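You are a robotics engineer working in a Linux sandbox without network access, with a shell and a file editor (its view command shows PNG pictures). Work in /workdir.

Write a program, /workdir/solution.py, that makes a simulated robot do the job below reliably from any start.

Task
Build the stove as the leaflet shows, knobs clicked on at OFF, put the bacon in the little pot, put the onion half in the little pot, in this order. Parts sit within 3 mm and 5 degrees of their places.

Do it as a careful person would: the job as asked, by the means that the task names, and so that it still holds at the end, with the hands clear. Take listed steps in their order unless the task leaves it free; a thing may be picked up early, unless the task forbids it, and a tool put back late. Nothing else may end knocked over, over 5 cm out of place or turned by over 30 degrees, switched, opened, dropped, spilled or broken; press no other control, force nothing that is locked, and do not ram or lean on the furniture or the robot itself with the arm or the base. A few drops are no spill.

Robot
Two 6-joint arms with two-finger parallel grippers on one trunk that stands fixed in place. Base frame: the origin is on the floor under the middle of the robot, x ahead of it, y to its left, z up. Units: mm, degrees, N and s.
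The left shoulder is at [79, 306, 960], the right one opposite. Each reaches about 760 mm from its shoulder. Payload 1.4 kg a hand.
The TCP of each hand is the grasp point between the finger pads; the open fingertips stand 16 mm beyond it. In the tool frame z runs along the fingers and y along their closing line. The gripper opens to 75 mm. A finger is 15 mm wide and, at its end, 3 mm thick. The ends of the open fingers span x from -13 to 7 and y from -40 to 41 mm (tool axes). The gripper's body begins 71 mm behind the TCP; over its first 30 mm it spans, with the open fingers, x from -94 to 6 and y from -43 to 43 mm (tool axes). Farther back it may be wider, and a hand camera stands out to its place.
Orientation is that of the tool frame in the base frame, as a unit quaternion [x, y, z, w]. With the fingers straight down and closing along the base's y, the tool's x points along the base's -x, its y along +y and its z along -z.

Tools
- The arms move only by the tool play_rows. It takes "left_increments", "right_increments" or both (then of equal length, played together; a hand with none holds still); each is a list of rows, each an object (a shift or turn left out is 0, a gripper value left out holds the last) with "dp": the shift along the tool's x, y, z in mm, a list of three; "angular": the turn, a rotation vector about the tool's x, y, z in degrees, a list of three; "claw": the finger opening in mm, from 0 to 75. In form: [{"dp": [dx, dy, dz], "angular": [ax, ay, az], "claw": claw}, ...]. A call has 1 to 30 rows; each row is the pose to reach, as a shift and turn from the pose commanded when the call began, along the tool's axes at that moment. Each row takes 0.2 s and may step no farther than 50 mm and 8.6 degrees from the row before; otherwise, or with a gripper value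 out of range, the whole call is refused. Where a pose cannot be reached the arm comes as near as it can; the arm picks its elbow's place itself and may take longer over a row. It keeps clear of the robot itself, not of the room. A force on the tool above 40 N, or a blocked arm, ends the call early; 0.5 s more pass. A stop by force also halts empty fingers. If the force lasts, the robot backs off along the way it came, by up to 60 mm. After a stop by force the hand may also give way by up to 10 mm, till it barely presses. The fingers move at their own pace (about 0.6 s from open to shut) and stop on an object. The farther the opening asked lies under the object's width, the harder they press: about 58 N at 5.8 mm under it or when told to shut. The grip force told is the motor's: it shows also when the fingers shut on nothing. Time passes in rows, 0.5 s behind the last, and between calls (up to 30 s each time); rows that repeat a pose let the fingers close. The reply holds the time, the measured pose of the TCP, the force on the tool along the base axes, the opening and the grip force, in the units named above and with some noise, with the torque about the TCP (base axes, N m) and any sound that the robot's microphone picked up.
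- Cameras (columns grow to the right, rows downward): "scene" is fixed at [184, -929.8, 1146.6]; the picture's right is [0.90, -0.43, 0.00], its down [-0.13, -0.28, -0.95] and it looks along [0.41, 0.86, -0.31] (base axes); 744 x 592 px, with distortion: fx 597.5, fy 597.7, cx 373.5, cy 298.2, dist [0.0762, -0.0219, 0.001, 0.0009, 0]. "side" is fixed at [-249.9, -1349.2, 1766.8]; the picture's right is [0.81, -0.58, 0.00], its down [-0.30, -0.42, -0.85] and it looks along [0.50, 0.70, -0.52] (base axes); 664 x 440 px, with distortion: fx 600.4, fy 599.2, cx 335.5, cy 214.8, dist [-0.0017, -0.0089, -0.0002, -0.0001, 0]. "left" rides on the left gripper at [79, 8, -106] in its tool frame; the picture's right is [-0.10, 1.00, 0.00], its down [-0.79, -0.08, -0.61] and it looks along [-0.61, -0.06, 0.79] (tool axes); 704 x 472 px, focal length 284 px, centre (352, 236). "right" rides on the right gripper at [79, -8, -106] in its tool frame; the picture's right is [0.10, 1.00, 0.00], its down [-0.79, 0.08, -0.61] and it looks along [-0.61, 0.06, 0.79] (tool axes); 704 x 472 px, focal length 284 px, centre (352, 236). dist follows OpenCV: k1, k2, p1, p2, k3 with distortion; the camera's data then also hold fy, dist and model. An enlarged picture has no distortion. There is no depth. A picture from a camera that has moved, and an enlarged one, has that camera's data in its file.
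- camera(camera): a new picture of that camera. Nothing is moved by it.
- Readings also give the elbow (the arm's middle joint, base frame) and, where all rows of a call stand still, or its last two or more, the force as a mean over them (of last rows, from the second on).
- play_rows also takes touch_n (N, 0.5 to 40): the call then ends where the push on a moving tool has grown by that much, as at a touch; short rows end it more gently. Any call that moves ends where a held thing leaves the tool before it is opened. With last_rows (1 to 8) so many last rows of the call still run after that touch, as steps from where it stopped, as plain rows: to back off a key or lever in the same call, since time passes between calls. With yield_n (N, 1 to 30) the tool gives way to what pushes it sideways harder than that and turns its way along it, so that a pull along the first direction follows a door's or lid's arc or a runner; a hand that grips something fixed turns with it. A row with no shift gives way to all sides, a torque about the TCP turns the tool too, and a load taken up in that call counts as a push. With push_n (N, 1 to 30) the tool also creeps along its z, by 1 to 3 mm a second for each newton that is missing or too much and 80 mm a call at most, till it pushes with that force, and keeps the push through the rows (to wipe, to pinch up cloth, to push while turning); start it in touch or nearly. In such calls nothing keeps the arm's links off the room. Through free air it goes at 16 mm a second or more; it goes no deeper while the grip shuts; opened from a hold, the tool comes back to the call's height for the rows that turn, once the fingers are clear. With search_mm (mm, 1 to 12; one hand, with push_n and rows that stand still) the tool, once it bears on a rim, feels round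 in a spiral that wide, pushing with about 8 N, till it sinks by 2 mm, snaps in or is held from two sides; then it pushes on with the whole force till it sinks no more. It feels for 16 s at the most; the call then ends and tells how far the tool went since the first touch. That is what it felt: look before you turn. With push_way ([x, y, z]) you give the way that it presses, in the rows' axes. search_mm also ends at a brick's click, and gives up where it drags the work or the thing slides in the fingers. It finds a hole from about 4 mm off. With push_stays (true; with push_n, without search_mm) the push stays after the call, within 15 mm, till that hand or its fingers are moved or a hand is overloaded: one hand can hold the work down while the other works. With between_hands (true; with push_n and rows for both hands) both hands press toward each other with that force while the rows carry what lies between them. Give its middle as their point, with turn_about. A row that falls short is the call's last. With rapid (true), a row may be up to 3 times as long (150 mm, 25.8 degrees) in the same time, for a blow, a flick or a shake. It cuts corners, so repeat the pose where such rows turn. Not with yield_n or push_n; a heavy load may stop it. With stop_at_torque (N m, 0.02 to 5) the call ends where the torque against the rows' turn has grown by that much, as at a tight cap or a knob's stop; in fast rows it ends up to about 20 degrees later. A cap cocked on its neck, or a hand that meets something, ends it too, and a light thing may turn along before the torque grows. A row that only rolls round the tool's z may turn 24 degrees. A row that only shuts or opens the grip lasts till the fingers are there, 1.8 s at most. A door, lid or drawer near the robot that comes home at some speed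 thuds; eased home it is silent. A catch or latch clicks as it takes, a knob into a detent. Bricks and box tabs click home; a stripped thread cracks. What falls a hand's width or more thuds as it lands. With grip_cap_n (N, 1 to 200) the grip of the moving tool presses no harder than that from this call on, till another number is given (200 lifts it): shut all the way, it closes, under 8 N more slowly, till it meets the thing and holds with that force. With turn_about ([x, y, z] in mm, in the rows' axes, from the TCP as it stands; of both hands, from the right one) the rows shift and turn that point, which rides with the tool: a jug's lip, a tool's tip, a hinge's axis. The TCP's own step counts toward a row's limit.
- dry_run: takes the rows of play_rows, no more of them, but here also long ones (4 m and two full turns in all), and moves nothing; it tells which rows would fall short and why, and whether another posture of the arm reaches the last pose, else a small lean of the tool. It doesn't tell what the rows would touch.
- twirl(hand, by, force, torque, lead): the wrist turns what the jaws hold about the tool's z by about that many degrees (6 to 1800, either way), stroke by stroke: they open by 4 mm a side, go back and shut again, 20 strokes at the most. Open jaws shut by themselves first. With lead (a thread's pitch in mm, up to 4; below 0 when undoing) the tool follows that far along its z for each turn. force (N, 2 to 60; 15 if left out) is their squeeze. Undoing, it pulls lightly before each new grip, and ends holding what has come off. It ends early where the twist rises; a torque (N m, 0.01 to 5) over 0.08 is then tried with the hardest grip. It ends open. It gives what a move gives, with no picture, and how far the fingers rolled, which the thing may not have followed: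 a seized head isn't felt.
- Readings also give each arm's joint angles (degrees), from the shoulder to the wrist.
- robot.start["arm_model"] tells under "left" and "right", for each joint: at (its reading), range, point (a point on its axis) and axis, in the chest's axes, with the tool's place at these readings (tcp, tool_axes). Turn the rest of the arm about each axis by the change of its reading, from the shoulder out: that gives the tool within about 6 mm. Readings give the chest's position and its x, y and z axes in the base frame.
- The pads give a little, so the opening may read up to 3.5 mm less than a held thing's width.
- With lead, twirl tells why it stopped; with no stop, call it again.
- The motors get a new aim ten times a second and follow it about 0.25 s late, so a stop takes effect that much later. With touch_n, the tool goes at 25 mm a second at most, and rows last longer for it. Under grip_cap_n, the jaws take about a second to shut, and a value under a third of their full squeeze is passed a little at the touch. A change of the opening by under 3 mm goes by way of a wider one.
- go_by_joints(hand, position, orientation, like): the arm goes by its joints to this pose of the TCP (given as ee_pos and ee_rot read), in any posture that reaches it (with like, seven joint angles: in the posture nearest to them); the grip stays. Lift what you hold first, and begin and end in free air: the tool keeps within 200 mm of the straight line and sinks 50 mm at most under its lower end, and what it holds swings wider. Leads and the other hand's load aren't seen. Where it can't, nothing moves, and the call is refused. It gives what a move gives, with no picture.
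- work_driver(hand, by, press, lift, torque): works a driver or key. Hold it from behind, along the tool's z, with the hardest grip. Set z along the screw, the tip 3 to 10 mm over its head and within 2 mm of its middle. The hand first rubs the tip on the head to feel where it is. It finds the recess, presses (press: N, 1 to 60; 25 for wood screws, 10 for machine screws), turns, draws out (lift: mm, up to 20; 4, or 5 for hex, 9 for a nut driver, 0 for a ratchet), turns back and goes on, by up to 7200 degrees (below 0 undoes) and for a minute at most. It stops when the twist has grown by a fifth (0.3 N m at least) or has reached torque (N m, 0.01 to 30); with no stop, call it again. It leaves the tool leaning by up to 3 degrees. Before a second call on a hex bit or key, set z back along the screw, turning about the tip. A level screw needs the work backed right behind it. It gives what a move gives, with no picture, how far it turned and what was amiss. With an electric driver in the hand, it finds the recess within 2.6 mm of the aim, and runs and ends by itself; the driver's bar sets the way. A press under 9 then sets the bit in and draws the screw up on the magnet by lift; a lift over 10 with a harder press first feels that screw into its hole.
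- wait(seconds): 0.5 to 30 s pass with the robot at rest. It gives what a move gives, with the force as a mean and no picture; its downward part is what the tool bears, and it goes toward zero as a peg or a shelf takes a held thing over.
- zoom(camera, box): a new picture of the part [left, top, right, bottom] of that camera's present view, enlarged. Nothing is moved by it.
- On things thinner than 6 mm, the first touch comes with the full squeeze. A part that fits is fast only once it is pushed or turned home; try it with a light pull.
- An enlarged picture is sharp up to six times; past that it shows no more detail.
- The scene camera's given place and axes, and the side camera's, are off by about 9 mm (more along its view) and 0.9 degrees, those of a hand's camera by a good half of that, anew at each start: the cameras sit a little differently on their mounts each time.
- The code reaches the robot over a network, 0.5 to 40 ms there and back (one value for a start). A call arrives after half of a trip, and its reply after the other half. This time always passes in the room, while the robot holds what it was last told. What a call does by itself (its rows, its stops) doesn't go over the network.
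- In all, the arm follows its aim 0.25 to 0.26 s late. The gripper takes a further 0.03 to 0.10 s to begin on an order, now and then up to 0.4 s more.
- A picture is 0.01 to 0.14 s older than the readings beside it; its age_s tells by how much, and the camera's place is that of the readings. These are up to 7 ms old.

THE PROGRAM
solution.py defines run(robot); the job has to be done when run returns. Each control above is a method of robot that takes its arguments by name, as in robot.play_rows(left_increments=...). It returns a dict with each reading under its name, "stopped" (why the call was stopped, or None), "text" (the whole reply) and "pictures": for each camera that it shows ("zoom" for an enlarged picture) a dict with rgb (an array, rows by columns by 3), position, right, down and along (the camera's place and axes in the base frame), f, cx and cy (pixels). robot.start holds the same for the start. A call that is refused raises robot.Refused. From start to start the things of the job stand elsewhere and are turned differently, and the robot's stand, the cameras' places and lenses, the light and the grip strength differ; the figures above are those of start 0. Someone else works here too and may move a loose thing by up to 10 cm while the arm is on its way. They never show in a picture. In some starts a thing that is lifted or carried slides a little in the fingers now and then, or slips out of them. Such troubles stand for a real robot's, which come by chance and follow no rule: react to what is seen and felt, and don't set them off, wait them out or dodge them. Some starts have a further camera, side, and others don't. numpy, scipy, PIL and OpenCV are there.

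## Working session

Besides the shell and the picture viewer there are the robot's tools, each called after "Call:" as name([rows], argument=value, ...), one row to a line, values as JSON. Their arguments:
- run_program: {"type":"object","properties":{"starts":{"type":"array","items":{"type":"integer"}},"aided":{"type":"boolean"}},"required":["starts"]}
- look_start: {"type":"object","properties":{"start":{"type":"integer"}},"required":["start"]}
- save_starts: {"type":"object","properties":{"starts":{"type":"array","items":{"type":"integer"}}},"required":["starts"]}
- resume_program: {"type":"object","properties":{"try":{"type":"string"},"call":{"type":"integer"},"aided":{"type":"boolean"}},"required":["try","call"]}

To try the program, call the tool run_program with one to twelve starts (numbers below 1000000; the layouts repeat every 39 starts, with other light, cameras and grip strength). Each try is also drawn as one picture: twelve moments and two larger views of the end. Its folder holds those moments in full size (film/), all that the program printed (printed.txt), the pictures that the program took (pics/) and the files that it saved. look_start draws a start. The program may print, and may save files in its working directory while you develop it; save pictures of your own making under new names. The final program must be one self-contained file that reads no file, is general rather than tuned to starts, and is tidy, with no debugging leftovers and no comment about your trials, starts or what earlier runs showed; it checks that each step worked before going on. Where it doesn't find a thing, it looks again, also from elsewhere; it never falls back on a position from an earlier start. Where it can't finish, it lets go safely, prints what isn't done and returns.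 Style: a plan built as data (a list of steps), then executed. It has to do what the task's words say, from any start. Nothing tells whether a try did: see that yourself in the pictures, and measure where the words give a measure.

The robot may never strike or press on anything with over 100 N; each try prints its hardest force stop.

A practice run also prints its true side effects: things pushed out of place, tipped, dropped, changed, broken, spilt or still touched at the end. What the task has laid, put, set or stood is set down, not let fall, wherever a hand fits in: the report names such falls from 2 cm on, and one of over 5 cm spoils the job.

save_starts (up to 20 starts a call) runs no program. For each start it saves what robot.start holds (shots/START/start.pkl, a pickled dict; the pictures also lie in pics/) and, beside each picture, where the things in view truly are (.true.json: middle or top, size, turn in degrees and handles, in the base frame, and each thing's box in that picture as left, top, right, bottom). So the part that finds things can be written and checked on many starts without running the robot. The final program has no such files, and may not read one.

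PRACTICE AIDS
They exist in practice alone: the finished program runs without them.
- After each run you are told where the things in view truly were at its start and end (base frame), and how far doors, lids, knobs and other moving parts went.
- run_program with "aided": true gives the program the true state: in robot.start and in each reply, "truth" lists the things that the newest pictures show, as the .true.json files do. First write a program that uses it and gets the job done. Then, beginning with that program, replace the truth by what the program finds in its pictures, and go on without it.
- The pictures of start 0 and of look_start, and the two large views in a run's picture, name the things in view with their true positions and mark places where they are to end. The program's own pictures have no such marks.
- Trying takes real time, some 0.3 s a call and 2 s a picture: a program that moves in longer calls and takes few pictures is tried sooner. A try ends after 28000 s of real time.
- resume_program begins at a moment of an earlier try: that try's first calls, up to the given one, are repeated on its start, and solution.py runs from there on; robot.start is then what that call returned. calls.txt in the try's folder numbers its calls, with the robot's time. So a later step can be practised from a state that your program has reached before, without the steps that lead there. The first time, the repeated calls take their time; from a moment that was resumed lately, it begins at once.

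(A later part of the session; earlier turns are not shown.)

Call:
run_program(starts=[0,1,2,3,4,5,6,7,8,9], aided=true)

```text
start 0: the program ran to its end; ended at 43 s after 32 calls; force stops 0; side effects: none; picture: runs/009_start0/film.png
truly, at the start (base frame, mm): table stove middle [632.0, 75.0, 775.0], turned -88.0 degrees; alloy ring base middle [485.0, 305.0, 758.0], turned -90.0 degrees; brass flame ring middle [456.0, 82.0, 746.0], turned -32.0 degrees; black flame cover middle [498.0, -145.0, 756.0], turned 89.0 degrees; pan support middle [478.0, 448.0, 774.0], turned -69.0 degrees; alloy ring base middle [466.0, 210.0, 749.0], turned 96.0 degrees; brass flame ring middle [465.0, -63.0, 746.0], turned 143.0 degrees; black flame cover middle [605.0, -153.0, 756.0], turned 65.0 degrees; pan support middle [670.0, 448.0, 774.0], turned -45.0 degrees; little pot middle [693.0, -379.0, 776.0], turned 139.0 degrees; stove knob middle [449.0, -246.0, 762.0], turned 13.0 degrees; stove knob middle [525.0, -262.0, 762.0], turned 9.0 degrees; bacon middle [417.0, -318.0, 758.0], turned 14.0 degrees; little pot top [693.0, -375.0, 752.0], turned -41.0 degrees; onion half middle [541.0, -363.0, 763.0], turned -166.0 degrees; stove grate board middle [600.0, 390.0, 759.0], turned -90.0 degrees
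truly, at the end (base frame, mm): table stove middle [632.0, 75.0, 775.0], turned -88.0 degrees; alloy ring base middle [485.0, 305.0, 758.0], turned -90.0 degrees; brass flame ring middle [456.0, 82.0, 746.0], turned -32.0 degrees; black flame cover middle [498.0, -145.0, 756.0], turned 89.0 degrees; pan support middle [478.0, 448.0, 774.0], turned -69.0 degrees; alloy ring base middle [466.0, 210.0, 749.0], turned 96.0 degrees; brass flame ring middle [465.0, -63.0, 746.0], turned 143.0 degrees; black flame cover middle [605.0, -153.0, 756.0], turned 65.0 degrees; pan support middle [670.0, 448.0, 774.0], turned -45.0 degrees; little pot middle [693.0, -379.0, 776.0], turned 139.0 degrees; stove knob middle [449.0, -246.0, 762.0], turned 13.0 degrees; stove knob middle [525.0, -262.0, 762.0], turned 9.0 degrees; bacon middle [417.0, -318.0, 758.0], turned 14.0 degrees; little pot top [693.0, -375.0, 752.0], turned -41.0 degrees; onion half middle [541.0, -363.0, 763.0], turned -166.0 degrees
left score 0.74 n 161 [-24.9  -30.93   1.54  -3.04   4.27  -1.61] [102.3  102.66  28.01   2.77   2.79  20.07]
left score 0.72 n 614 [ 3.97  5.   -4.06 -0.05  0.17  0.05] [5.84 5.12 3.29 0.58 0.47 1.03]
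left score 0.70 n 225 [ 0.61 -2.12  0.5  -0.2   0.29 -0.27] [1.2  1.62 1.35 0.2  0.17 0.16]
left score 0.77 n 524 [ 0.42 -2.09  0.2   0.06 -0.01 -0.07] [1.81 1.8  1.86 0.27 0.24 0.15]
left score 0.76 n 652 [ 0.93  0.13  0.8   0.25  0.02 -0.03] [1.23 1.43 1.15 0.17 0.16 0.13]
left score 0.12 n 593 [-5.78 -3.91 -8.62  0.22  1.59 -1.81] [0.94 1.18 1.01 0.15 0.17 0.12]
left score 0.75 n 608 [ 2.31 -0.65 -0.61 -0.17  0.05  0.05] [1.03 1.16 1.01 0.16 0.19 0.12]
  few
right score 0.42 n 711 [-45.17   9.55 -31.18  -0.59   1.02  -0.69] [25.21 28.39 26.51  2.74  2.74  2.01]
right score 0.65 n 487 [-57.28  13.17 -21.78  -0.68   3.29   2.91] [24.24 26.11 27.86  2.82  2.74  1.89]
right score 0.61 n 402 [ 2.84  3.74  1.4   0.32  0.41 -0.11] [3.28 3.89 3.41 0.47 0.31 0.18]
right score 0.70 n 505 [-2.02  0.87 -0.6  -0.1   0.3  -0.03] [2.11 1.66 1.58 0.21 0.2  0.15]
right score 0.67 n 540 [ 1.45 -0.64 -2.   -0.37  0.02 -0.16] [1.14 1.68 1.34 0.18 0.18 0.13]
right score 0.69 n 640 [-0.19 -1.48  0.29 -0.01 -0.22  0.03] [1.05 1.31 0.98 0.17 0.2  0.12]
[648.33  73.56 792.66 -87.92] [632.0, 75.0, 775.0] -88.0
[[ 0.46 -0.91  0.04 -4.75  1.14  1.94]
 [-4.1   1.7   1.95  0.1   0.23 -0.04]
 [-0.15 -0.57 -0.29  0.04 -0.04  0.01]
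 [ 0.   -0.    0.    0.    0.   -0.  ]] [[-0.58 -0.29 -0.59 -1.84 -0.52  2.74]
 [ 4.04 -1.69 -1.97 -0.06 -0.68 -0.05]
 [-0.1  -0.58  0.15 -0.14  0.05  0.08]
 [ 0.    0.   -0.   -0.   -0.    0.  ]]

start 1: the program ran to its end; ended at 42 s after 32 calls; force stops 0; side effects: none; picture: runs/009_start1/film.png
truly, at the start (base frame, mm): table stove middle [535.0, 125.0, 775.0], turned -90.0 degrees; alloy ring base middle [326.0, 353.0, 755.0], turned -108.0 degrees; brass flame ring middle [580.0, 355.0, 755.0], turned -90.0 degrees; black flame cover middle [616.0, -178.0, 756.0], turned 180.0 degrees; pan support middle [364.0, 513.0, 774.0], turned 49.0 degrees; alloy ring base middle [373.0, 138.0, 749.0], turned -172.0 degrees; brass flame ring middle [360.0, 16.0, 746.0], turned 4.0 degrees; black flame cover middle [562.0, -98.0, 756.0], turned -90.0 degrees; pan support middle [552.0, 474.0, 774.0], turned 176.0 degrees; little pot middle [573.0, -289.0, 777.0], turned -2.0 degrees; stove knob middle [318.0, -197.0, 753.0], turned -144.0 degrees; stove knob middle [482.0, -164.0, 762.0], turned -78.0 degrees; bacon middle [351.0, -269.0, 762.0], turned 69.0 degrees; little pot top [573.0, -289.0, 753.0], turned 178.0 degrees; onion half middle [441.0, -330.0, 760.0], turned 92.0 degrees; stove grate board middle [500.0, 440.0, 759.0], turned -90.0 degrees
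truly, at the end (base frame, mm): table stove middle [535.0, 125.0, 775.0], turned -90.0 degrees; alloy ring base middle [326.0, 353.0, 755.0], turned -108.0 degrees; brass flame ring middle [580.0, 355.0, 755.0], turned -90.0 degrees; black flame cover middle [616.0, -178.0, 756.0], turned 180.0 degrees; pan support middle [364.0, 513.0, 774.0], turned 49.0 degrees; alloy ring base middle [373.0, 138.0, 749.0], turned -172.0 degrees; brass flame ring middle [360.0, 16.0, 746.0], turned 4.0 degrees; black flame cover middle [562.0, -98.0, 756.0], turned -90.0 degrees; pan support middle [552.0, 474.0, 774.0], turned 176.0 degrees; little pot middle [573.0, -289.0, 777.0], turned -2.0 degrees; stove knob middle [318.0, -197.0, 753.0], turned -144.0 degrees; stove knob middle [482.0, -164.0, 762.0], turned -78.0 degrees; bacon middle [351.0, -269.0, 762.0], turned 69.0 degrees; little pot top [573.0, -289.0, 753.0], turned 178.0 degrees; onion half middle [441.0, -330.0, 760.0], turned 92.0 degrees; stove grate board middle [500.0, 440.0, 759.0], turned -90.0 degrees
left score 0.71 n 269 [-22.87 -14.31 -10.41  -0.32   3.2   -2.2 ] [102.19 102.33  23.46   2.77   2.79  20.07]
left score 0.67 n 717 [ 1.9   1.91 -1.04 -0.3   0.15 -0.16] [4.34 4.1  2.27 0.47 0.33 0.33]
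left score 0.63 n 378 [ 1.12 -4.41  2.11 -0.54  0.22  0.01] [1.09 1.4  1.04 0.18 0.15 0.14]
left score 0.61 n 581 [-0.61  0.59 -0.24  0.23  0.17  0.2 ] [1.55 1.49 1.33 0.23 0.21 0.13]
left score 0.67 n 503 [0.6  0.41 0.8  0.19 0.07 0.1 ] [1.11 1.23 0.89 0.16 0.15 0.12]
left score 0.69 n 622 [ 0.87 -1.07 -0.74 -0.05  0.01 -0.04] [0.85 0.93 0.7  0.15 0.17 0.11]
left score 0.64 n 693 [-1.    1.04 -0.26  0.05 -0.29  0.01] [1.27 0.91 0.62 0.14 0.17 0.11]
  few
right score 0.79 n 557 [-43.06   6.24 -14.74   0.25   5.19   1.74] [25.73 25.65 24.91  2.75  2.74  2.  ]
right score 0.75 n 632 [ 1.12  3.59  3.78  0.39 -0.15 -0.13] [1.61 2.46 2.22 0.27 0.18 0.18]
right score 0.65 n 547 [-0.18  0.37  1.05  0.43  0.21 -0.06] [1.99 2.87 2.49 0.41 0.23 0.13]
right score 0.68 n 679 [-1.26  0.35 -0.89 -0.04  0.    0.17] [1.43 1.39 1.28 0.18 0.18 0.12]
right score 0.77 n 554 [-1.14 -1.81 -6.45 -0.82  0.6  -0.09] [1.14 1.09 1.06 0.16 0.17 0.12]
right score 0.76 n 669 [-0.26  1.94  1.99 -0.13  0.55  0.14] [1.01 0.98 0.76 0.15 0.17 0.11]
[549.05 126.31 791.46 -89.97] [535.0, 125.0, 775.0] -90.0
[[-0.17  0.37  0.13 -2.52 -0.12  2.02]
 [ 3.28  1.29  0.59 -0.04 -1.1   0.02]
 [-0.55  0.95  0.18  0.17 -0.08 -0.09]
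 [ 0.   -0.   -0.    0.   -0.    0.  ]] [[ 0.67 -0.45  0.5  -4.63  1.62  1.94]
 [-3.33 -1.3  -0.57  0.34 -0.7   0.06]
 [ 0.17  0.3  -0.42 -0.27  0.12 -0.  ]
 [-0.    0.    0.   -0.    0.   -0.  ]]

start 2: the program ran to its end; ended at 42 s after 32 calls; force stops 0; side effects: none; picture: runs/009_start2/film.png
truly, at the start (base frame, mm): table stove middle [418.0, 173.0, 775.0], turned 93.0 degrees; alloy ring base middle [285.0, 405.0, 758.0], turned -90.0 degrees; brass flame ring middle [513.0, 398.0, 755.0], turned -46.0 degrees; black flame cover middle [235.0, -198.0, 755.0], turned -121.0 degrees; pan support middle [282.0, 549.0, 774.0], turned -175.0 degrees; alloy ring base middle [377.0, 405.0, 758.0], turned -90.0 degrees; brass flame ring middle [237.0, 158.0, 746.0], turned -59.0 degrees; black flame cover middle [462.0, -48.0, 756.0], turned -90.0 degrees; pan support middle [470.0, 548.0, 774.0], turned -45.0 degrees; little pot middle [468.0, -188.0, 777.0], turned -90.0 degrees; stove knob middle [232.0, -117.0, 760.0], turned 58.0 degrees; stove knob middle [343.0, -128.0, 762.0], turned -90.0 degrees; bacon middle [258.0, -317.0, 753.0], turned -105.0 degrees; little pot top [468.0, -188.0, 753.0], turned 90.0 degrees; onion half middle [350.0, -266.0, 763.0], turned -143.0 degrees; stove grate board middle [400.0, 490.0, 759.0], turned -90.0 degrees
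truly, at the end (base frame, mm): table stove middle [418.0, 173.0, 775.0], turned 93.0 degrees; alloy ring base middle [285.0, 405.0, 758.0], turned -90.0 degrees; brass flame ring middle [513.0, 398.0, 755.0], turned -46.0 degrees; black flame cover middle [235.0, -198.0, 755.0], turned -121.0 degrees; pan support middle [282.0, 549.0, 774.0], turned -175.0 degrees; alloy ring base middle [377.0, 405.0, 758.0], turned -90.0 degrees; brass flame ring middle [237.0, 158.0, 746.0], turned -59.0 degrees; black flame cover middle [462.0, -48.0, 756.0], turned -90.0 degrees; pan support middle [470.0, 548.0, 774.0], turned -45.0 degrees; little pot middle [468.0, -188.0, 777.0], turned -90.0 degrees; stove knob middle [232.0, -117.0, 760.0], turned 58.0 degrees; stove knob middle [343.0, -128.0, 762.0], turned -90.0 degrees; bacon middle [258.0, -317.0, 753.0], turned -105.0 degrees; little pot top [468.0, -188.0, 753.0], turned 90.0 degrees; onion half middle [350.0, -266.0, 763.0], turned -143.0 degrees; stove grate board middle [400.0, 490.0, 759.0], turned -90.0 degrees
left score 0.66 n 398 [ 12.65  33.59 -16.83   4.79  -5.73  -1.35] [102.1  102.06  19.22   2.77   2.79  20.07]
left score 0.73 n 532 [ 3.15 -2.92  4.91  0.05  0.06  0.17] [4.29 4.61 1.83 0.53 0.29 0.21]
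left score 0.74 n 665 [-0.37 -2.1   1.51 -0.33 -0.07  0.03] [1.02 1.27 0.75 0.18 0.16 0.12]
left score 0.74 n 573 [ 1.99 -1.26 -1.57  0.09 -0.02 -0.1 ] [1.33 1.24 0.8  0.23 0.19 0.11]
left score 0.82 n 127 [ 0.04 -1.16  0.25  0.22 -0.58  0.21] [1.03 1.04 0.63 0.16 0.15 0.11]
left score 0.69 n 710 [-2.7   0.57  0.15  0.13  0.15  0.08] [1.32 0.98 0.41 0.15 0.17 0.11]
left score 0.73 n 657 [-0.54 -0.04  1.91  0.1  -0.37 -0.03] [0.88 0.74 0.57 0.15 0.17 0.1 ]
  few
right score 0.40 n 169 [ 18.17  -3.6  -29.79  -0.6   -1.23  -2.63] [25.94 21.78 24.34  2.75  2.74  2.01]
right score 0.78 n 435 [  7.85  -0.11 -22.22  -0.9    1.21   2.17] [24.77 21.26 25.21  2.82  2.74  1.9 ]
right score 0.78 n 437 [ 8.57 -7.41  0.2   0.02  0.13  0.03] [3.4  3.31 3.04 0.44 0.3  0.16]
right score 0.74 n 666 [-0.71 -1.35 -0.64  0.03  0.05  0.03] [1.52 1.2  1.13 0.16 0.16 0.14]
right score 0.71 n 656 [-0.36  0.79 -1.72 -0.07  0.05 -0.08] [1.25 0.96 1.04 0.17 0.19 0.12]
right score 0.80 n 710 [0.37 2.25 1.17 0.12 0.07 0.17] [1.13 1.02 0.68 0.18 0.18 0.11]
[396.92 184.   799.99  94.71] [418.0, 173.0, 775.0] 93.0
[[-1.97 -0.72  0.28  8.08 -1.1   0.85]
 [ 9.38  1.53 -3.78  0.23 -0.4   0.18]
 [-0.21  0.68  0.46  0.3   0.17 -0.05]
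 [-0.    0.    0.    0.    0.    0.  ]] [[ 1.45  0.05 -0.33 -0.35 -0.67  2.31]
 [-9.3  -1.55  3.46  0.14 -0.86  0.13]
 [-0.37  0.11 -0.34 -0.02  0.14  0.03]
 [-0.    0.    0.    0.    0.    0.  ]]

start 3: the program ran to its end; ended at 43 s after 32 calls; force stops 0; side effects: none; picture: runs/009_start3/film.png
truly, at the start (base frame, mm): table stove middle [520.0, 276.0, 775.0], turned -89.0 degrees; alloy ring base middle [352.0, 441.0, 754.0], turned 79.0 degrees; brass flame ring middle [576.0, 514.0, 755.0], turned -89.0 degrees; black flame cover middle [436.0, 14.0, 756.0], turned 19.0 degrees; pan support middle [405.0, 654.0, 774.0], turned -44.0 degrees; alloy ring base middle [473.0, 512.0, 758.0], turned -89.0 degrees; brass flame ring middle [323.0, 92.0, 751.0], turned -51.0 degrees; black flame cover middle [609.0, 60.0, 756.0], turned -96.0 degrees; pan support middle [576.0, 630.0, 774.0], turned -91.0 degrees; little pot middle [568.0, -88.0, 777.0], turned -90.0 degrees; stove knob middle [329.0, -11.0, 759.0], turned -173.0 degrees; stove knob middle [460.0, -57.0, 762.0], turned -121.0 degrees; bacon middle [333.0, -75.0, 761.0], turned 158.0 degrees; little pot top [568.0, -88.0, 753.0], turned 90.0 degrees; onion half middle [427.0, -129.0, 763.0], turned -155.0 degrees; little pot board middle [500.0, -40.0, 759.0], turned -90.0 degrees
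truly, at the end (base frame, mm): table stove middle [520.0, 276.0, 775.0], turned -89.0 degrees; alloy ring base middle [352.0, 441.0, 754.0], turned 79.0 degrees; brass flame ring middle [576.0, 514.0, 755.0], turned -89.0 degrees; black flame cover middle [436.0, 14.0, 756.0], turned 19.0 degrees; pan support middle [405.0, 654.0, 774.0], turned -44.0 degrees; alloy ring base middle [473.0, 512.0, 758.0], turned -89.0 degrees; brass flame ring middle [323.0, 92.0, 751.0], turned -51.0 degrees; black flame cover middle [609.0, 60.0, 756.0], turned -96.0 degrees; pan support middle [576.0, 630.0, 774.0], turned -91.0 degrees; little pot middle [568.0, -88.0, 777.0], turned -90.0 degrees; stove knob middle [329.0, -11.0, 759.0], turned -173.0 degrees; stove knob middle [460.0, -57.0, 762.0], turned -121.0 degrees; bacon middle [333.0, -75.0, 761.0], turned 158.0 degrees; little pot top [568.0, -88.0, 753.0], turned 90.0 degrees; onion half middle [427.0, -129.0, 763.0], turned -155.0 degrees; stove grate board middle [494.0, 597.0, 759.0], turned -89.0 degrees
left score 0.76 n 652 [-19.88 -14.28  -3.44  -0.36   0.86  -4.82] [102.   102.29  18.96   2.77   2.79  20.07]
left score 0.78 n 753 [15.91  4.91 -0.25  0.65  0.    0.16] [4.37 3.93 1.65 0.44 0.24 0.17]
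left score 0.79 n 605 [ 0.53 -1.63  0.25 -0.36  0.01  0.06] [1.   1.21 0.84 0.16 0.14 0.12]
left score 0.72 n 620 [ 1.15 -1.99 -0.75  0.04  0.01  0.05] [1.38 1.4  1.15 0.22 0.17 0.12]
left score 0.69 n 125 [ 2.55  1.4  -1.75 -0.   -0.17 -0.18] [1.05 1.18 0.88 0.15 0.13 0.11]
left score 0.79 n 566 [-0.71  0.55 -1.11  0.08  0.16  0.02] [1.06 0.85 0.55 0.14 0.16 0.11]
left score 0.78 n 694 [-0.91  0.07  0.62  0.01 -0.09 -0.1 ] [1.03 0.85 0.59 0.15 0.17 0.11]
  few
right score 0.28 n 314 [  6.76 -62.19  45.99  -2.66   5.39  -3.21] [27.86 24.77 30.3   2.74  2.74  1.97]
right score 0.23 n 486 [ 33.97 -36.77  34.     2.14  -0.23   1.26] [26.49 23.36 31.57  2.82  2.74  1.86]
right score 0.73 n 140 [-41.93  24.04 -11.52  -0.61   0.12   7.69] [25.29 23.85 24.22  2.76  2.8   1.87]
right score 0.68 n 673 [10.24  3.14 -3.26  0.16  0.13  0.91] [2.98 3.11 3.02 0.45 0.35 0.48]
right score 0.66 n 500 [ 2.38 -0.56 -1.93 -0.39  0.1  -0.1 ] [1.89 1.47 1.91 0.21 0.21 0.17]
right score 0.68 n 547 [ 0.74  0.2   0.01  0.25 -0.54  0.04] [1.31 1.28 1.17 0.19 0.26 0.14]
[525.04 277.07 793.22 -88.67] [520.0, 276.0, 775.0] -89.0
[[ 0.09 -0.48  0.05 -0.1   0.79  5.  ]
 [ 3.35  1.88 -1.09 -0.07 -0.52 -0.01]
 [-0.11  0.37  0.3   0.08  0.08 -0.1 ]
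 [-0.    0.    0.   -0.    0.    0.  ]] [[-0.2   0.3  -0.92 -0.04  0.28  6.37]
 [-3.37 -1.88  1.04 -0.13 -0.31 -0.02]
 [-0.07 -0.16 -0.09 -0.31  0.06  0.11]
 [-0.   -0.   -0.    0.   -0.    0.  ]]

start 4: the program ran to its end; ended at 42 s after 32 calls; force stops 0; side effects: none; picture: runs/009_start4/film.png
truly, at the start (base frame, mm): table stove middle [585.0, 225.0, 775.0], turned -90.0 degrees; alloy ring base middle [393.0, 469.0, 758.0], turned -14.0 degrees; brass flame ring middle [422.0, 309.0, 746.0], turned -59.0 degrees; black flame cover middle [388.0, 185.0, 747.0], turned -81.0 degrees; pan support middle [401.0, 626.0, 774.0], turned -135.0 degrees; alloy ring base middle [563.0, 458.0, 758.0], turned 13.0 degrees; brass flame ring middle [404.0, 46.0, 753.0], turned -20.0 degrees; black flame cover middle [480.0, -83.0, 756.0], turned 69.0 degrees; pan support middle [612.0, 620.0, 774.0], turned -45.0 degrees; little pot middle [622.0, -199.0, 777.0], turned 11.0 degrees; stove knob middle [365.0, -28.0, 753.0], turned 102.0 degrees; stove knob middle [545.0, 26.0, 762.0], turned -149.0 degrees; bacon middle [404.0, -131.0, 762.0], turned -46.0 degrees; little pot top [622.0, -199.0, 753.0], turned -169.0 degrees; onion half middle [498.0, -165.0, 763.0], turned -90.0 degrees; little pot board middle [550.0, -90.0, 759.0], turned -90.0 degrees
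truly, at the end (base frame, mm): table stove middle [585.0, 225.0, 775.0], turned -90.0 degrees; alloy ring base middle [393.0, 469.0, 758.0], turned -14.0 degrees; brass flame ring middle [422.0, 309.0, 746.0], turned -59.0 degrees; black flame cover middle [388.0, 185.0, 747.0], turned -81.0 degrees; pan support middle [401.0, 626.0, 774.0], turned -135.0 degrees; alloy ring base middle [563.0, 458.0, 758.0], turned 13.0 degrees; brass flame ring middle [404.0, 46.0, 753.0], turned -20.0 degrees; black flame cover middle [480.0, -83.0, 756.0], turned 69.0 degrees; pan support middle [612.0, 620.0, 774.0], turned -45.0 degrees; little pot middle [622.0, -199.0, 777.0], turned 11.0 degrees; stove knob middle [365.0, -28.0, 753.0], turned 102.0 degrees; stove knob middle [545.0, 26.0, 762.0], turned -149.0 degrees; bacon middle [404.0, -131.0, 762.0], turned -46.0 degrees; little pot top [622.0, -199.0, 753.0], turned -169.0 degrees; onion half middle [498.0, -165.0, 763.0], turned -90.0 degrees; stove grate board middle [542.0, 561.0, 759.0], turned -90.0 degrees
left score 0.68 n 633 [-4.09 -0.65 -5.96 -0.06  1.28 -0.17] [102.05 102.5   22.21   2.77   2.79  20.07]
left score 0.74 n 739 [-1.15 -4.03 -0.62 -0.52  0.07 -0.02] [4.21 4.04 1.95 0.43 0.25 0.17]
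left score 0.70 n 444 [ 0.07 -1.59  0.25 -0.33  0.21  0.01] [1.01 1.28 0.94 0.17 0.15 0.13]
left score 0.63 n 693 [ 0.56 -0.18  0.4  -0.08 -0.22  0.03] [1.47 1.48 1.36 0.23 0.19 0.12]
left score 0.76 n 294 [-1.51  1.09  3.09  0.55  0.35  0.1 ] [1.1  1.25 0.97 0.15 0.13 0.11]
left score 0.74 n 601 [ 0.32 -1.4  -1.23  0.21 -0.07 -0.12] [0.79 0.96 0.77 0.15 0.17 0.11]
left score 0.70 n 694 [-0.61  0.03  0.66 -0.05 -0.08 -0.  ] [1.39 0.9  0.63 0.14 0.16 0.11]
  few
right score 0.64 n 556 [20.53 -6.55 -6.95 -0.28 -0.96 -1.42] [27.03 26.46 29.91  2.74  2.74  2.02]
right score 0.62 n 610 [ 0.2  -1.91 -1.65 -0.23 -0.11  0.05] [1.74 2.27 2.23 0.24 0.19 0.17]
right score 0.60 n 380 [-2.75 -1.6   4.61  0.39  0.38 -0.05] [2.21 3.01 3.11 0.41 0.24 0.13]
right score 0.64 n 546 [-0.94  0.64 -2.31 -0.02 -0.25 -0.06] [1.71 1.59 1.54 0.21 0.2  0.13]
right score 0.63 n 487 [-0.23 -0.38  0.83 -0.37 -0.11 -0.18] [1.34 1.17 1.36 0.17 0.19 0.12]
right score 0.62 n 560 [ 0.21  0.38  0.22 -0.   -0.07 -0.01] [1.15 1.08 1.05 0.16 0.18 0.12]
[583.52 223.37 795.2  -90.2 ] [585.0, 225.0, 775.0] -90.0
[[ 0.08 -0.08 -0.05 -0.14  0.03 -0.02]
 [-1.94 -1.25 -1.09  0.02 -1.1  -0.01]
 [-0.27  0.55  0.23  0.01  0.1  -0.03]
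 [ 0.    0.    0.    0.    0.   -0.  ]] [[-0.51  0.08 -0.33  1.79 -0.72 -1.82]
 [ 1.94  1.25  0.96 -0.07 -0.72 -0.05]
 [-0.01 -0.07 -0.08 -0.13  0.18 -0.03]
 [-0.    0.    0.    0.   -0.    0.  ]]

start 5: the program ran to its end; ended at 43 s after 32 calls; force stops 0; side effects: none; picture: runs/009_start5/film.png
truly, at the start (base frame, mm): table stove middle [535.0, 275.0, 775.0], turned -90.0 degrees; alloy ring base middle [360.0, 299.0, 749.0], turned -110.0 degrees; brass flame ring middle [341.0, 398.0, 746.0], turned 134.0 degrees; black flame cover middle [517.0, 29.0, 756.0], turned 27.0 degrees; pan support middle [378.0, 702.0, 772.0], turned 146.0 degrees; alloy ring base middle [564.0, 508.0, 758.0], turned -178.0 degrees; brass flame ring middle [382.0, -158.0, 755.0], turned -90.0 degrees; black flame cover middle [622.0, 2.0, 756.0], turned -101.0 degrees; pan support middle [570.0, 648.0, 774.0], turned -45.0 degrees; little pot middle [583.0, -139.0, 777.0], turned -145.0 degrees; stove knob middle [353.0, -33.0, 762.0], turned -138.0 degrees; stove knob middle [447.0, -40.0, 762.0], turned -91.0 degrees; bacon middle [314.0, -93.0, 755.0], turned -85.0 degrees; little pot top [583.0, -139.0, 753.0], turned 35.0 degrees; onion half middle [450.0, -127.0, 763.0], turned -91.0 degrees; little pot board middle [504.0, -53.0, 759.0], turned -91.0 degrees
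truly, at the end (base frame, mm): table stove middle [535.0, 275.0, 775.0], turned -90.0 degrees; alloy ring base middle [360.0, 299.0, 749.0], turned -110.0 degrees; brass flame ring middle [341.0, 398.0, 746.0], turned 134.0 degrees; black flame cover middle [517.0, 29.0, 756.0], turned 27.0 degrees; pan support middle [378.0, 702.0, 772.0], turned 146.0 degrees; alloy ring base middle [564.0, 508.0, 758.0], turned -178.0 degrees; brass flame ring middle [382.0, -158.0, 755.0], turned -90.0 degrees; black flame cover middle [622.0, 2.0, 756.0], turned -101.0 degrees; pan support middle [570.0, 648.0, 774.0], turned -45.0 degrees; little pot middle [583.0, -139.0, 777.0], turned -145.0 degrees; stove knob middle [353.0, -33.0, 762.0], turned -138.0 degrees; stove knob middle [447.0, -40.0, 762.0], turned -91.0 degrees; bacon middle [314.0, -93.0, 755.0], turned -85.0 degrees; little pot top [583.0, -139.0, 753.0], turned 35.0 degrees; onion half middle [450.0, -127.0, 763.0], turned -91.0 degrees; stove grate board middle [500.0, 590.0, 759.0], turned -90.0 degrees
left score 0.76 n 651 [  4.58  18.16 -10.38   2.63   0.07   1.58] [102.   102.35  19.44   2.77   2.79  20.07]
left score 0.78 n 749 [-7.26 -6.71  0.71 -0.87 -0.   -0.12] [3.99 4.21 1.84 0.46 0.25 0.18]
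left score 0.78 n 593 [-0.39 -0.91  0.75 -0.29  0.08  0.25] [0.97 1.27 0.84 0.17 0.15 0.13]
left score 0.73 n 635 [-0.63 -1.09 -0.72  0.24 -0.03  0.13] [1.39 1.39 1.19 0.22 0.18 0.12]
left score 0.71 n 114 [ 1.53  2.3   0.03  0.24 -0.26 -0.09] [1.07 1.18 0.9  0.16 0.13 0.11]
left score 0.80 n 571 [-0.9  -1.73 -0.79 -0.01  0.08 -0.17] [1.06 0.89 0.58 0.15 0.17 0.11]
left score 0.77 n 690 [-1.75 -0.7   0.4  -0.1   0.08 -0.14] [1.07 0.86 0.6  0.14 0.16 0.11]
  few
right score 0.80 n 349 [44.18  2.1   6.45  2.47  2.68 -4.19] [27.88 25.02 30.65  2.74  2.74  2.  ]
right score 0.76 n 452 [-1.01 -0.93 -1.32 -0.12  0.35  0.07] [2.14 2.58 2.88 0.31 0.28 0.2 ]
right score 0.76 n 226 [-1.56 -3.28  1.03 -0.02 -0.08  0.22] [2.09 3.19 3.28 0.42 0.24 0.15]
right score 0.68 n 653 [-5.51 -1.34  2.61  0.53  0.57 -0.08] [1.87 1.78 1.8  0.25 0.25 0.15]
right score 0.65 n 486 [-2.8   0.67  0.11  0.06  0.08 -0.16] [1.42 1.15 1.42 0.18 0.2  0.13]
right score 0.69 n 535 [-1.71  1.11  0.62  0.    0.02  0.04] [1.18 1.04 1.08 0.17 0.18 0.12]
[532.71 276.37 795.01 -89.61] [535.0, 275.0, 775.0] -90.0
[[-0.86 -0.03  0.24  1.73 -1.84 -2.05]
 [ 5.49 -1.28 -0.22 -0.03 -0.95  0.08]
 [-0.46  0.48  0.25  0.09  0.12  0.01]
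 [-0.    0.    0.   -0.    0.    0.  ]] [[ 0.93 -0.07 -0.03 -1.59  1.38 -4.42]
 [-5.48  1.27  0.1  -0.04 -1.22  0.08]
 [-0.06 -0.06 -0.04 -0.11 -0.02 -0.07]
 [-0.    0.    0.   -0.    0.    0.  ]]

start 6: the program ran to its end; ended at 42 s after 32 calls; force stops 0; side effects: none; picture: runs/009_start6/film.png
truly, at the start (base frame, mm): table stove middle [585.0, 125.0, 775.0], turned -90.0 degrees; alloy ring base middle [404.0, 451.0, 758.0], turned 175.0 degrees; brass flame ring middle [413.0, 199.0, 746.0], turned -123.0 degrees; black flame cover middle [416.0, -35.0, 749.0], turned -51.0 degrees; pan support middle [418.0, 571.0, 771.0], turned 88.0 degrees; alloy ring base middle [464.0, 363.0, 758.0], turned -62.0 degrees; brass flame ring middle [401.0, 89.0, 746.0], turned -81.0 degrees; black flame cover middle [556.0, -386.0, 747.0], turned 111.0 degrees; pan support middle [612.0, 589.0, 772.0], turned 38.0 degrees; little pot middle [627.0, -240.0, 777.0], turned -109.0 degrees; stove knob middle [365.0, -121.0, 753.0], turned 94.0 degrees; stove knob middle [510.0, -132.0, 762.0], turned -160.0 degrees; bacon middle [375.0, -297.0, 759.0], turned 34.0 degrees; little pot top [627.0, -240.0, 753.0], turned 71.0 degrees; onion half middle [408.0, -204.0, 763.0], turned -107.0 degrees; little pot board middle [550.0, -190.0, 759.0], turned -90.0 degrees
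truly, at the end (base frame, mm): table stove middle [585.0, 125.0, 775.0], turned -90.0 degrees; alloy ring base middle [404.0, 451.0, 758.0], turned 175.0 degrees; brass flame ring middle [413.0, 199.0, 746.0], turned -123.0 degrees; black flame cover middle [416.0, -35.0, 749.0], turned -51.0 degrees; pan support middle [418.0, 571.0, 771.0], turned 88.0 degrees; alloy ring base middle [464.0, 363.0, 758.0], turned -62.0 degrees; brass flame ring middle [401.0, 89.0, 746.0], turned -81.0 degrees; black flame cover middle [556.0, -386.0, 747.0], turned 111.0 degrees; pan support middle [612.0, 589.0, 772.0], turned 38.0 degrees; little pot middle [627.0, -240.0, 777.0], turned -109.0 degrees; stove knob middle [365.0, -121.0, 753.0], turned 94.0 degrees; stove knob middle [510.0, -132.0, 762.0], turned -160.0 degrees; bacon middle [375.0, -297.0, 759.0], turned 34.0 degrees; little pot top [627.0, -240.0, 753.0], turned 71.0 degrees; onion half middle [408.0, -204.0, 763.0], turned -107.0 degrees; stove grate board middle [550.0, 440.0, 759.0], turned -90.0 degrees
left score 0.78 n 343 [14.16  4.38  4.64 -1.13  0.44  2.03] [102.2  102.51  24.92   2.77   2.79  20.07]
left score 0.77 n 709 [-9.06 -6.6   0.42 -0.96  0.03  0.05] [4.73 4.26 2.26 0.47 0.3  0.3 ]
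left score 0.76 n 334 [ 0.19 -1.97  1.52 -0.3   0.02 -0.03] [1.09 1.36 1.04 0.18 0.15 0.14]
left score 0.78 n 502 [ 1.44 -0.49 -1.19  0.23 -0.04 -0.1 ] [1.55 1.55 1.45 0.24 0.21 0.13]
left score 0.79 n 434 [-0.39  0.88  0.28  0.14  0.19  0.05] [1.12 1.3  0.98 0.16 0.15 0.12]
left score 0.79 n 703 [-0.53 -0.89 -1.11  0.13  0.01 -0.05] [0.88 1.02 0.86 0.15 0.17 0.11]
left score 0.77 n 687 [-0.73 -0.28  0.85 -0.01  0.07 -0.05] [1.27 0.92 0.63 0.14 0.16 0.11]
  few
right score 0.74 n 683 [ 5.59 -4.46 12.98  1.4  -2.03 -0.79] [25.66 26.43 26.55  2.75  2.74  2.  ]
right score 0.73 n 490 [0.41 0.54 1.2  0.25 0.12 0.02] [1.49 2.16 1.89 0.21 0.17 0.16]
right score 0.67 n 676 [-2.05  2.15 -1.69  0.33 -0.06 -0.01] [2.24 2.87 2.65 0.41 0.24 0.13]
right score 0.71 n 634 [-0.88 -0.33  0.12 -0.1   0.17  0.14] [1.49 1.42 1.33 0.17 0.17 0.12]
right score 0.72 n 539 [-0.01  0.65  0.02 -0.34  0.25 -0.09] [1.11 1.12 1.11 0.16 0.17 0.12]
right score 0.70 n 639 [ 0.29  0.86  0.64  0.01  0.16 -0.  ] [1.02 1.04 0.83 0.15 0.17 0.11]
[581.4  122.86 794.7  -90.4 ] [585.0, 125.0, 775.0] -90.0
[[ 0.66 -0.22 -0.02 -0.23  1.3  -1.93]
 [-3.54 -2.21 -0.46 -0.08 -0.77 -0.06]
 [-0.17  0.16  0.15 -0.05  0.14  0.02]
 [-0.    0.    0.   -0.    0.    0.  ]] [[ 0.16 -0.03 -0.38  2.7   1.99  0.15]
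 [ 3.55  2.22  0.35  0.16 -0.37  0.01]
 [ 0.19  0.02 -0.28 -0.21  0.01 -0.  ]
 [-0.    0.    0.    0.    0.   -0.  ]]

start 7: the program ran to its end; ended at 43 s after 32 calls; force stops 0; side effects: none; picture: runs/009_start7/film.png
truly, at the start (base frame, mm): table stove middle [535.0, 125.0, 775.0], turned -90.0 degrees; alloy ring base middle [378.0, 336.0, 758.0], turned 6.0 degrees; brass flame ring middle [605.0, 336.0, 755.0], turned 158.0 degrees; black flame cover middle [375.0, 195.0, 747.0], turned -73.0 degrees; pan support middle [374.0, 492.0, 774.0], turned 64.0 degrees; alloy ring base middle [477.0, 355.0, 758.0], turned -90.0 degrees; brass flame ring middle [361.0, -139.0, 755.0], turned -2.0 degrees; black flame cover middle [514.0, -110.0, 756.0], turned 9.0 degrees; pan support middle [548.0, 491.0, 774.0], turned -78.0 degrees; little pot middle [588.0, -263.0, 777.0], turned -71.0 degrees; stove knob middle [326.0, -217.0, 758.0], turned 82.0 degrees; stove knob middle [443.0, -178.0, 762.0], turned -90.0 degrees; bacon middle [366.0, -354.0, 753.0], turned 29.0 degrees; little pot top [588.0, -263.0, 753.0], turned 109.0 degrees; onion half middle [403.0, -260.0, 763.0], turned -159.0 degrees; stove grate board middle [500.0, 440.0, 759.0], turned -90.0 degrees
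truly, at the end (base frame, mm): table stove middle [535.0, 125.0, 775.0], turned -90.0 degrees; alloy ring base middle [378.0, 336.0, 758.0], turned 6.0 degrees; brass flame ring middle [605.0, 336.0, 755.0], turned 158.0 degrees; black flame cover middle [375.0, 195.0, 747.0], turned -73.0 degrees; pan support middle [374.0, 492.0, 774.0], turned 64.0 degrees; alloy ring base middle [477.0, 355.0, 758.0], turned -90.0 degrees; brass flame ring middle [361.0, -139.0, 755.0], turned -2.0 degrees; black flame cover middle [514.0, -110.0, 756.0], turned 9.0 degrees; pan support middle [548.0, 491.0, 774.0], turned -78.0 degrees; little pot middle [588.0, -263.0, 777.0], turned -71.0 degrees; stove knob middle [326.0, -217.0, 758.0], turned 82.0 degrees; stove knob middle [443.0, -178.0, 762.0], turned -90.0 degrees; bacon middle [366.0, -354.0, 753.0], turned 29.0 degrees; little pot top [588.0, -263.0, 753.0], turned 109.0 degrees; onion half middle [403.0, -260.0, 763.0], turned -159.0 degrees; stove grate board middle [500.0, 440.0, 759.0], turned -90.0 degrees
left score 0.69 n 261 [ 4.8   1.2   8.69 -0.69 -0.9  -0.88] [102.18 102.34  23.51   2.77   2.79  20.07]
left score 0.74 n 715 [ 0.42 -5.74 -0.87 -0.94  0.43  0.96] [4.78 4.34 2.26 0.49 0.34 0.39]
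left score 0.71 n 387 [-0.3  -0.84 -0.34  0.02  0.13  0.02] [1.1  1.33 0.98 0.18 0.16 0.14]
left score 0.69 n 641 [ 0.29 -0.7  -1.48  0.28 -0.25  0.18] [1.5  1.46 1.28 0.24 0.2  0.13]
left score 0.66 n 408 [-1.54  2.17  3.54  1.14 -0.05  0.34] [1.09 1.21 0.86 0.15 0.15 0.12]
left score 0.73 n 605 [ 0.29  1.37 -0.11  0.04  0.11  0.21] [0.88 0.92 0.64 0.15 0.17 0.11]
left score 0.75 n 686 [ 0.09  0.18  0.19 -0.31  0.26  0.14] [1.14 0.88 0.6  0.14 0.17 0.11]
  few
right score 0.74 n 563 [10.15 -6.05  2.74  1.09  0.1  -1.19] [25.69 25.21 25.12  2.75  2.74  2.02]
right score 0.73 n 636 [ 1.35 -0.32  1.15  0.04 -0.26 -0.12] [1.55 2.21 1.99 0.24 0.19 0.17]
right score 0.60 n 547 [-1.97  0.46  1.96  0.22 -0.57 -0.15] [2.08 2.93 2.54 0.41 0.24 0.13]
right score 0.69 n 701 [ 0.19 -0.18 -1.03  0.03 -0.24  0.06] [1.45 1.37 1.27 0.18 0.18 0.12]
right score 0.74 n 548 [ 2.5  -0.53 -1.04  0.03  0.17 -0.17] [1.13 1.06 1.05 0.16 0.18 0.12]
right score 0.73 n 669 [-0.36  0.96  1.18  0.14  0.48  0.07] [1.   0.98 0.74 0.15 0.17 0.11]
[530.43 127.76 794.03 -89.67] [535.0, 125.0, 775.0] -90.0
[[ 0.25 -0.77  0.75  0.81  2.14  0.07]
 [ 0.57 -2.99 -1.16 -0.04 -0.7  -0.02]
 [ 0.53  0.11  0.1   0.1   0.03 -0.01]
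 [ 0.    0.    0.   -0.    0.   -0.  ]] [[ 0.48  0.04  0.03  0.56  1.15 -0.74]
 [-0.55  2.99  1.08  0.07 -0.6   0.04]
 [ 0.03 -0.41 -0.25 -0.01  0.18  0.01]
 [ 0.    0.    0.   -0.    0.   -0.  ]]

start 8: the program ran to its end; ended at 42 s after 32 calls; force stops 0; side effects: none; picture: runs/009_start8/film.png
truly, at the start (base frame, mm): table stove middle [500.0, 169.0, 775.0], turned 174.0 degrees; alloy ring base middle [385.0, 355.0, 758.0], turned -90.0 degrees; brass flame ring middle [580.0, 355.0, 755.0], turned -90.0 degrees; black flame cover middle [356.0, -374.0, 747.0], turned 112.0 degrees; pan support middle [384.0, 570.0, 772.0], turned 117.0 degrees; alloy ring base middle [477.0, 355.0, 758.0], turned -90.0 degrees; brass flame ring middle [358.0, -5.0, 746.0], turned 66.0 degrees; black flame cover middle [391.0, -105.0, 756.0], turned -97.0 degrees; pan support middle [570.0, 498.0, 774.0], turned -45.0 degrees; little pot middle [568.0, -238.0, 777.0], turned -90.0 degrees; stove knob middle [324.0, -86.0, 753.0], turned 41.0 degrees; stove knob middle [443.0, -178.0, 762.0], turned -90.0 degrees; bacon middle [344.0, -232.0, 762.0], turned 152.0 degrees; little pot top [568.0, -238.0, 753.0], turned 90.0 degrees; onion half middle [451.0, -297.0, 763.0], turned -34.0 degrees; stove grate board middle [500.0, 440.0, 759.0], turned -90.0 degrees
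truly, at the end (base frame, mm): table stove middle [500.0, 169.0, 775.0], turned 174.0 degrees; alloy ring base middle [385.0, 355.0, 758.0], turned -90.0 degrees; brass flame ring middle [580.0, 355.0, 755.0], turned -90.0 degrees; black flame cover middle [356.0, -374.0, 747.0], turned 112.0 degrees; pan support middle [384.0, 570.0, 772.0], turned 117.0 degrees; alloy ring base middle [477.0, 355.0, 758.0], turned -90.0 degrees; brass flame ring middle [358.0, -5.0, 746.0], turned 66.0 degrees; black flame cover middle [391.0, -105.0, 756.0], turned -97.0 degrees; pan support middle [570.0, 498.0, 774.0], turned -45.0 degrees; little pot middle [568.0, -238.0, 777.0], turned -90.0 degrees; stove knob middle [324.0, -86.0, 753.0], turned 41.0 degrees; stove knob middle [443.0, -178.0, 762.0], turned -90.0 degrees; bacon middle [344.0, -232.0, 762.0], turned 152.0 degrees; little pot top [568.0, -238.0, 753.0], turned 90.0 degrees; onion half middle [451.0, -297.0, 763.0], turned -34.0 degrees; stove grate board middle [500.0, 440.0, 759.0], turned -90.0 degrees
left score 0.61 n 355 [12.76 14.86 -0.1   0.94 -2.01  1.71] [102.12 102.25  21.2    2.77   2.79  20.07]
left score 0.71 n 665 [-2.79 -6.01  1.04 -0.68  0.23 -0.12] [4.53 4.29 2.08 0.49 0.28 0.19]
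left score 0.72 n 468 [-0.56 -0.8   0.6  -0.06 -0.06  0.13] [1.02 1.23 0.87 0.19 0.14 0.13]
left score 0.67 n 681 [ 0.03 -1.94  0.34  0.34 -0.25  0.14] [1.38 1.32 1.11 0.26 0.19 0.12]
left score 0.66 n 214 [-1.43  0.73  2.61  0.06 -0.    0.23] [1.01 1.12 0.79 0.18 0.14 0.11]
left score 0.72 n 595 [-0.15 -0.57 -0.46  0.04 -0.   -0.02] [1.13 0.92 0.54 0.16 0.16 0.11]
left score 0.73 n 651 [ 0.   -0.61  0.28  0.03 -0.09 -0.04] [0.95 0.83 0.57 0.16 0.16 0.11]
  few
right score 0.71 n 406 [10.41 -1.35 -4.17  0.95  1.95 -0.88] [26.2  24.12 25.74  2.74  2.74  2.01]
right score 0.72 n 627 [ 0.8   1.46  1.04  0.25 -0.14 -0.01] [1.73 2.33 2.32 0.29 0.2  0.2 ]
right score 0.69 n 417 [ 0.39 -0.53  1.18  0.25 -0.16  0.17] [2.02 2.95 2.7  0.41 0.22 0.14]
right score 0.65 n 603 [-0.15 -0.93 -1.85 -0.12  0.11  0.14] [1.49 1.38 1.24 0.18 0.16 0.13]
right score 0.67 n 564 [-0.53  0.51 -0.21 -0.14  0.07 -0.05] [1.22 1.03 1.11 0.17 0.18 0.12]
right score 0.71 n 653 [ 0.05  0.26  0.67  0.   -0.01  0.1 ] [1.01 0.94 0.76 0.17 0.16 0.11]
[491.93 175.01 795.77 175.36] [500.0, 169.0, 775.0] 174.0
[[-0.35 -0.93  0.83  2.77  0.55 -0.82]
 [ 4.93 -1.06 -0.65  0.06 -0.5   0.03]
 [ 0.14  0.12  0.01  0.1  -0.08  0.01]
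 [-0.    0.    0.    0.    0.    0.  ]] [[ 1.05 -0.47 -0.64 -0.28  1.03 -0.31]
 [-4.9   1.04  0.5  -0.05 -0.37  0.09]
 [-0.11 -0.03 -0.06 -0.1  -0.04 -0.  ]
 [-0.    0.    0.    0.    0.    0.  ]]

start 9: the program ran to its end; ended at 42 s after 32 calls; force stops 0; side effects: none; picture: runs/009_start9/film.png
truly, at the start (base frame, mm): table stove middle [485.0, 125.0, 775.0], turned -90.0 degrees; alloy ring base middle [335.0, 355.0, 758.0], turned -90.0 degrees; brass flame ring middle [512.0, 338.0, 755.0], turned -78.0 degrees; black flame cover middle [573.0, -109.0, 756.0], turned 26.0 degrees; pan support middle [326.0, 568.0, 771.0], turned 88.0 degrees; alloy ring base middle [289.0, 219.0, 749.0], turned 130.0 degrees; brass flame ring middle [271.0, -97.0, 746.0], turned -165.0 degrees; black flame cover middle [320.0, 55.0, 747.0], turned -156.0 degrees; pan support middle [520.0, 498.0, 774.0], turned -45.0 degrees; little pot middle [540.0, -246.0, 777.0], turned -89.0 degrees; stove knob middle [251.0, -255.0, 753.0], turned 69.0 degrees; stove knob middle [410.0, -100.0, 762.0], turned 64.0 degrees; bacon middle [342.0, -247.0, 762.0], turned -143.0 degrees; little pot top [540.0, -246.0, 753.0], turned 91.0 degrees; onion half middle [417.0, -249.0, 763.0], turned -3.0 degrees; little pot board middle [471.0, -199.0, 759.0], turned -89.0 degrees
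truly, at the end (base frame, mm): table stove middle [485.0, 125.0, 775.0], turned -90.0 degrees; alloy ring base middle [335.0, 355.0, 758.0], turned -90.0 degrees; brass flame ring middle [512.0, 338.0, 755.0], turned -78.0 degrees; black flame cover middle [573.0, -109.0, 756.0], turned 26.0 degrees; pan support middle [326.0, 568.0, 771.0], turned 88.0 degrees; alloy ring base middle [289.0, 219.0, 749.0], turned 130.0 degrees; brass flame ring middle [271.0, -97.0, 746.0], turned -165.0 degrees; black flame cover middle [320.0, 55.0, 747.0], turned -156.0 degrees; pan support middle [520.0, 498.0, 774.0], turned -45.0 degrees; little pot middle [540.0, -246.0, 777.0], turned -89.0 degrees; stove knob middle [251.0, -255.0, 753.0], turned 69.0 degrees; stove knob middle [410.0, -100.0, 762.0], turned 64.0 degrees; bacon middle [342.0, -247.0, 762.0], turned -143.0 degrees; little pot top [540.0, -246.0, 753.0], turned 91.0 degrees; onion half middle [417.0, -249.0, 763.0], turned -3.0 degrees; stove grate board middle [450.0, 440.0, 759.0], turned -90.0 degrees
left score 0.77 n 272 [ -6.35   9.39 -17.62   2.56   0.36  -0.69] [102.19 102.2   22.28   2.77   2.79  20.07]
left score 0.69 n 715 [-1.59 -0.27  0.24 -0.32  0.37 -0.19] [4.28 4.26 2.25 0.5  0.32 0.44]
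left score 0.72 n 495 [-0.1  -2.53  1.02 -0.35  0.09 -0.22] [1.06 1.36 0.93 0.18 0.16 0.14]
left score 0.74 n 709 [-0.58 -3.53 -0.87  0.1  -0.02 -0.01] [1.48 1.39 1.11 0.22 0.2  0.12]
left score 0.78 n 410 [-0.29  0.35  0.8   0.18 -0.06  0.14] [1.08 1.14 0.77 0.15 0.15 0.11]
left score 0.74 n 582 [ 0.73  1.36 -0.17  0.12  0.13  0.12] [1.09 0.97 0.52 0.15 0.17 0.11]
left score 0.68 n 682 [-0.91  0.59  0.49 -0.07 -0.11  0.03] [1.01 0.84 0.58 0.14 0.17 0.11]
  few
right score 0.81 n 536 [40.8   5.23  7.    1.34 -0.53 -3.11] [25.46 23.92 23.26  2.75  2.74  2.02]
right score 0.79 n 664 [-1.52 -3.66 -3.33 -0.39  0.05  0.12] [1.49 2.11 1.84 0.24 0.18 0.17]
right score 0.70 n 443 [-0.32  0.32 -1.32 -0.1  -0.29 -0.06] [2.05 2.84 2.44 0.41 0.23 0.13]
right score 0.71 n 714 [-2.15 -0.5  -0.11  0.14 -0.16  0.2 ] [1.42 1.3  1.18 0.19 0.18 0.12]
right score 0.72 n 672 [ 1.4   2.   -0.05 -0.06 -0.02 -0.04] [1.12 1.02 0.95 0.16 0.18 0.11]
right score 0.77 n 690 [-1.08  0.7   0.75  0.29  0.34  0.09] [1.1  0.97 0.67 0.16 0.17 0.11]
[479.74 121.99 795.94 -89.99] [485.0, 125.0, 775.0] -90.0
[[-0.36 -0.39  0.26  1.5  -1.55  0.57]
 [ 1.78 -1.38  0.57 -0.04 -0.73  0.03]
 [ 0.36  0.7   0.06  0.19  0.01 -0.06]
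 [ 0.    0.    0.   -0.    0.   -0.  ]] [[-0.12 -0.41 -1.09  1.91  0.28 -4.07]
 [-1.76  1.39 -0.72 -0.17  0.05 -0.01]
 [ 0.01 -0.64 -0.07 -0.06  0.12 -0.02]
 [-0.    0.    0.   -0.    0.   -0.  ]]
```

```bash
ls /workdir/runs | tail -3
```

```text
009_start7
009_start8
009_start9
```

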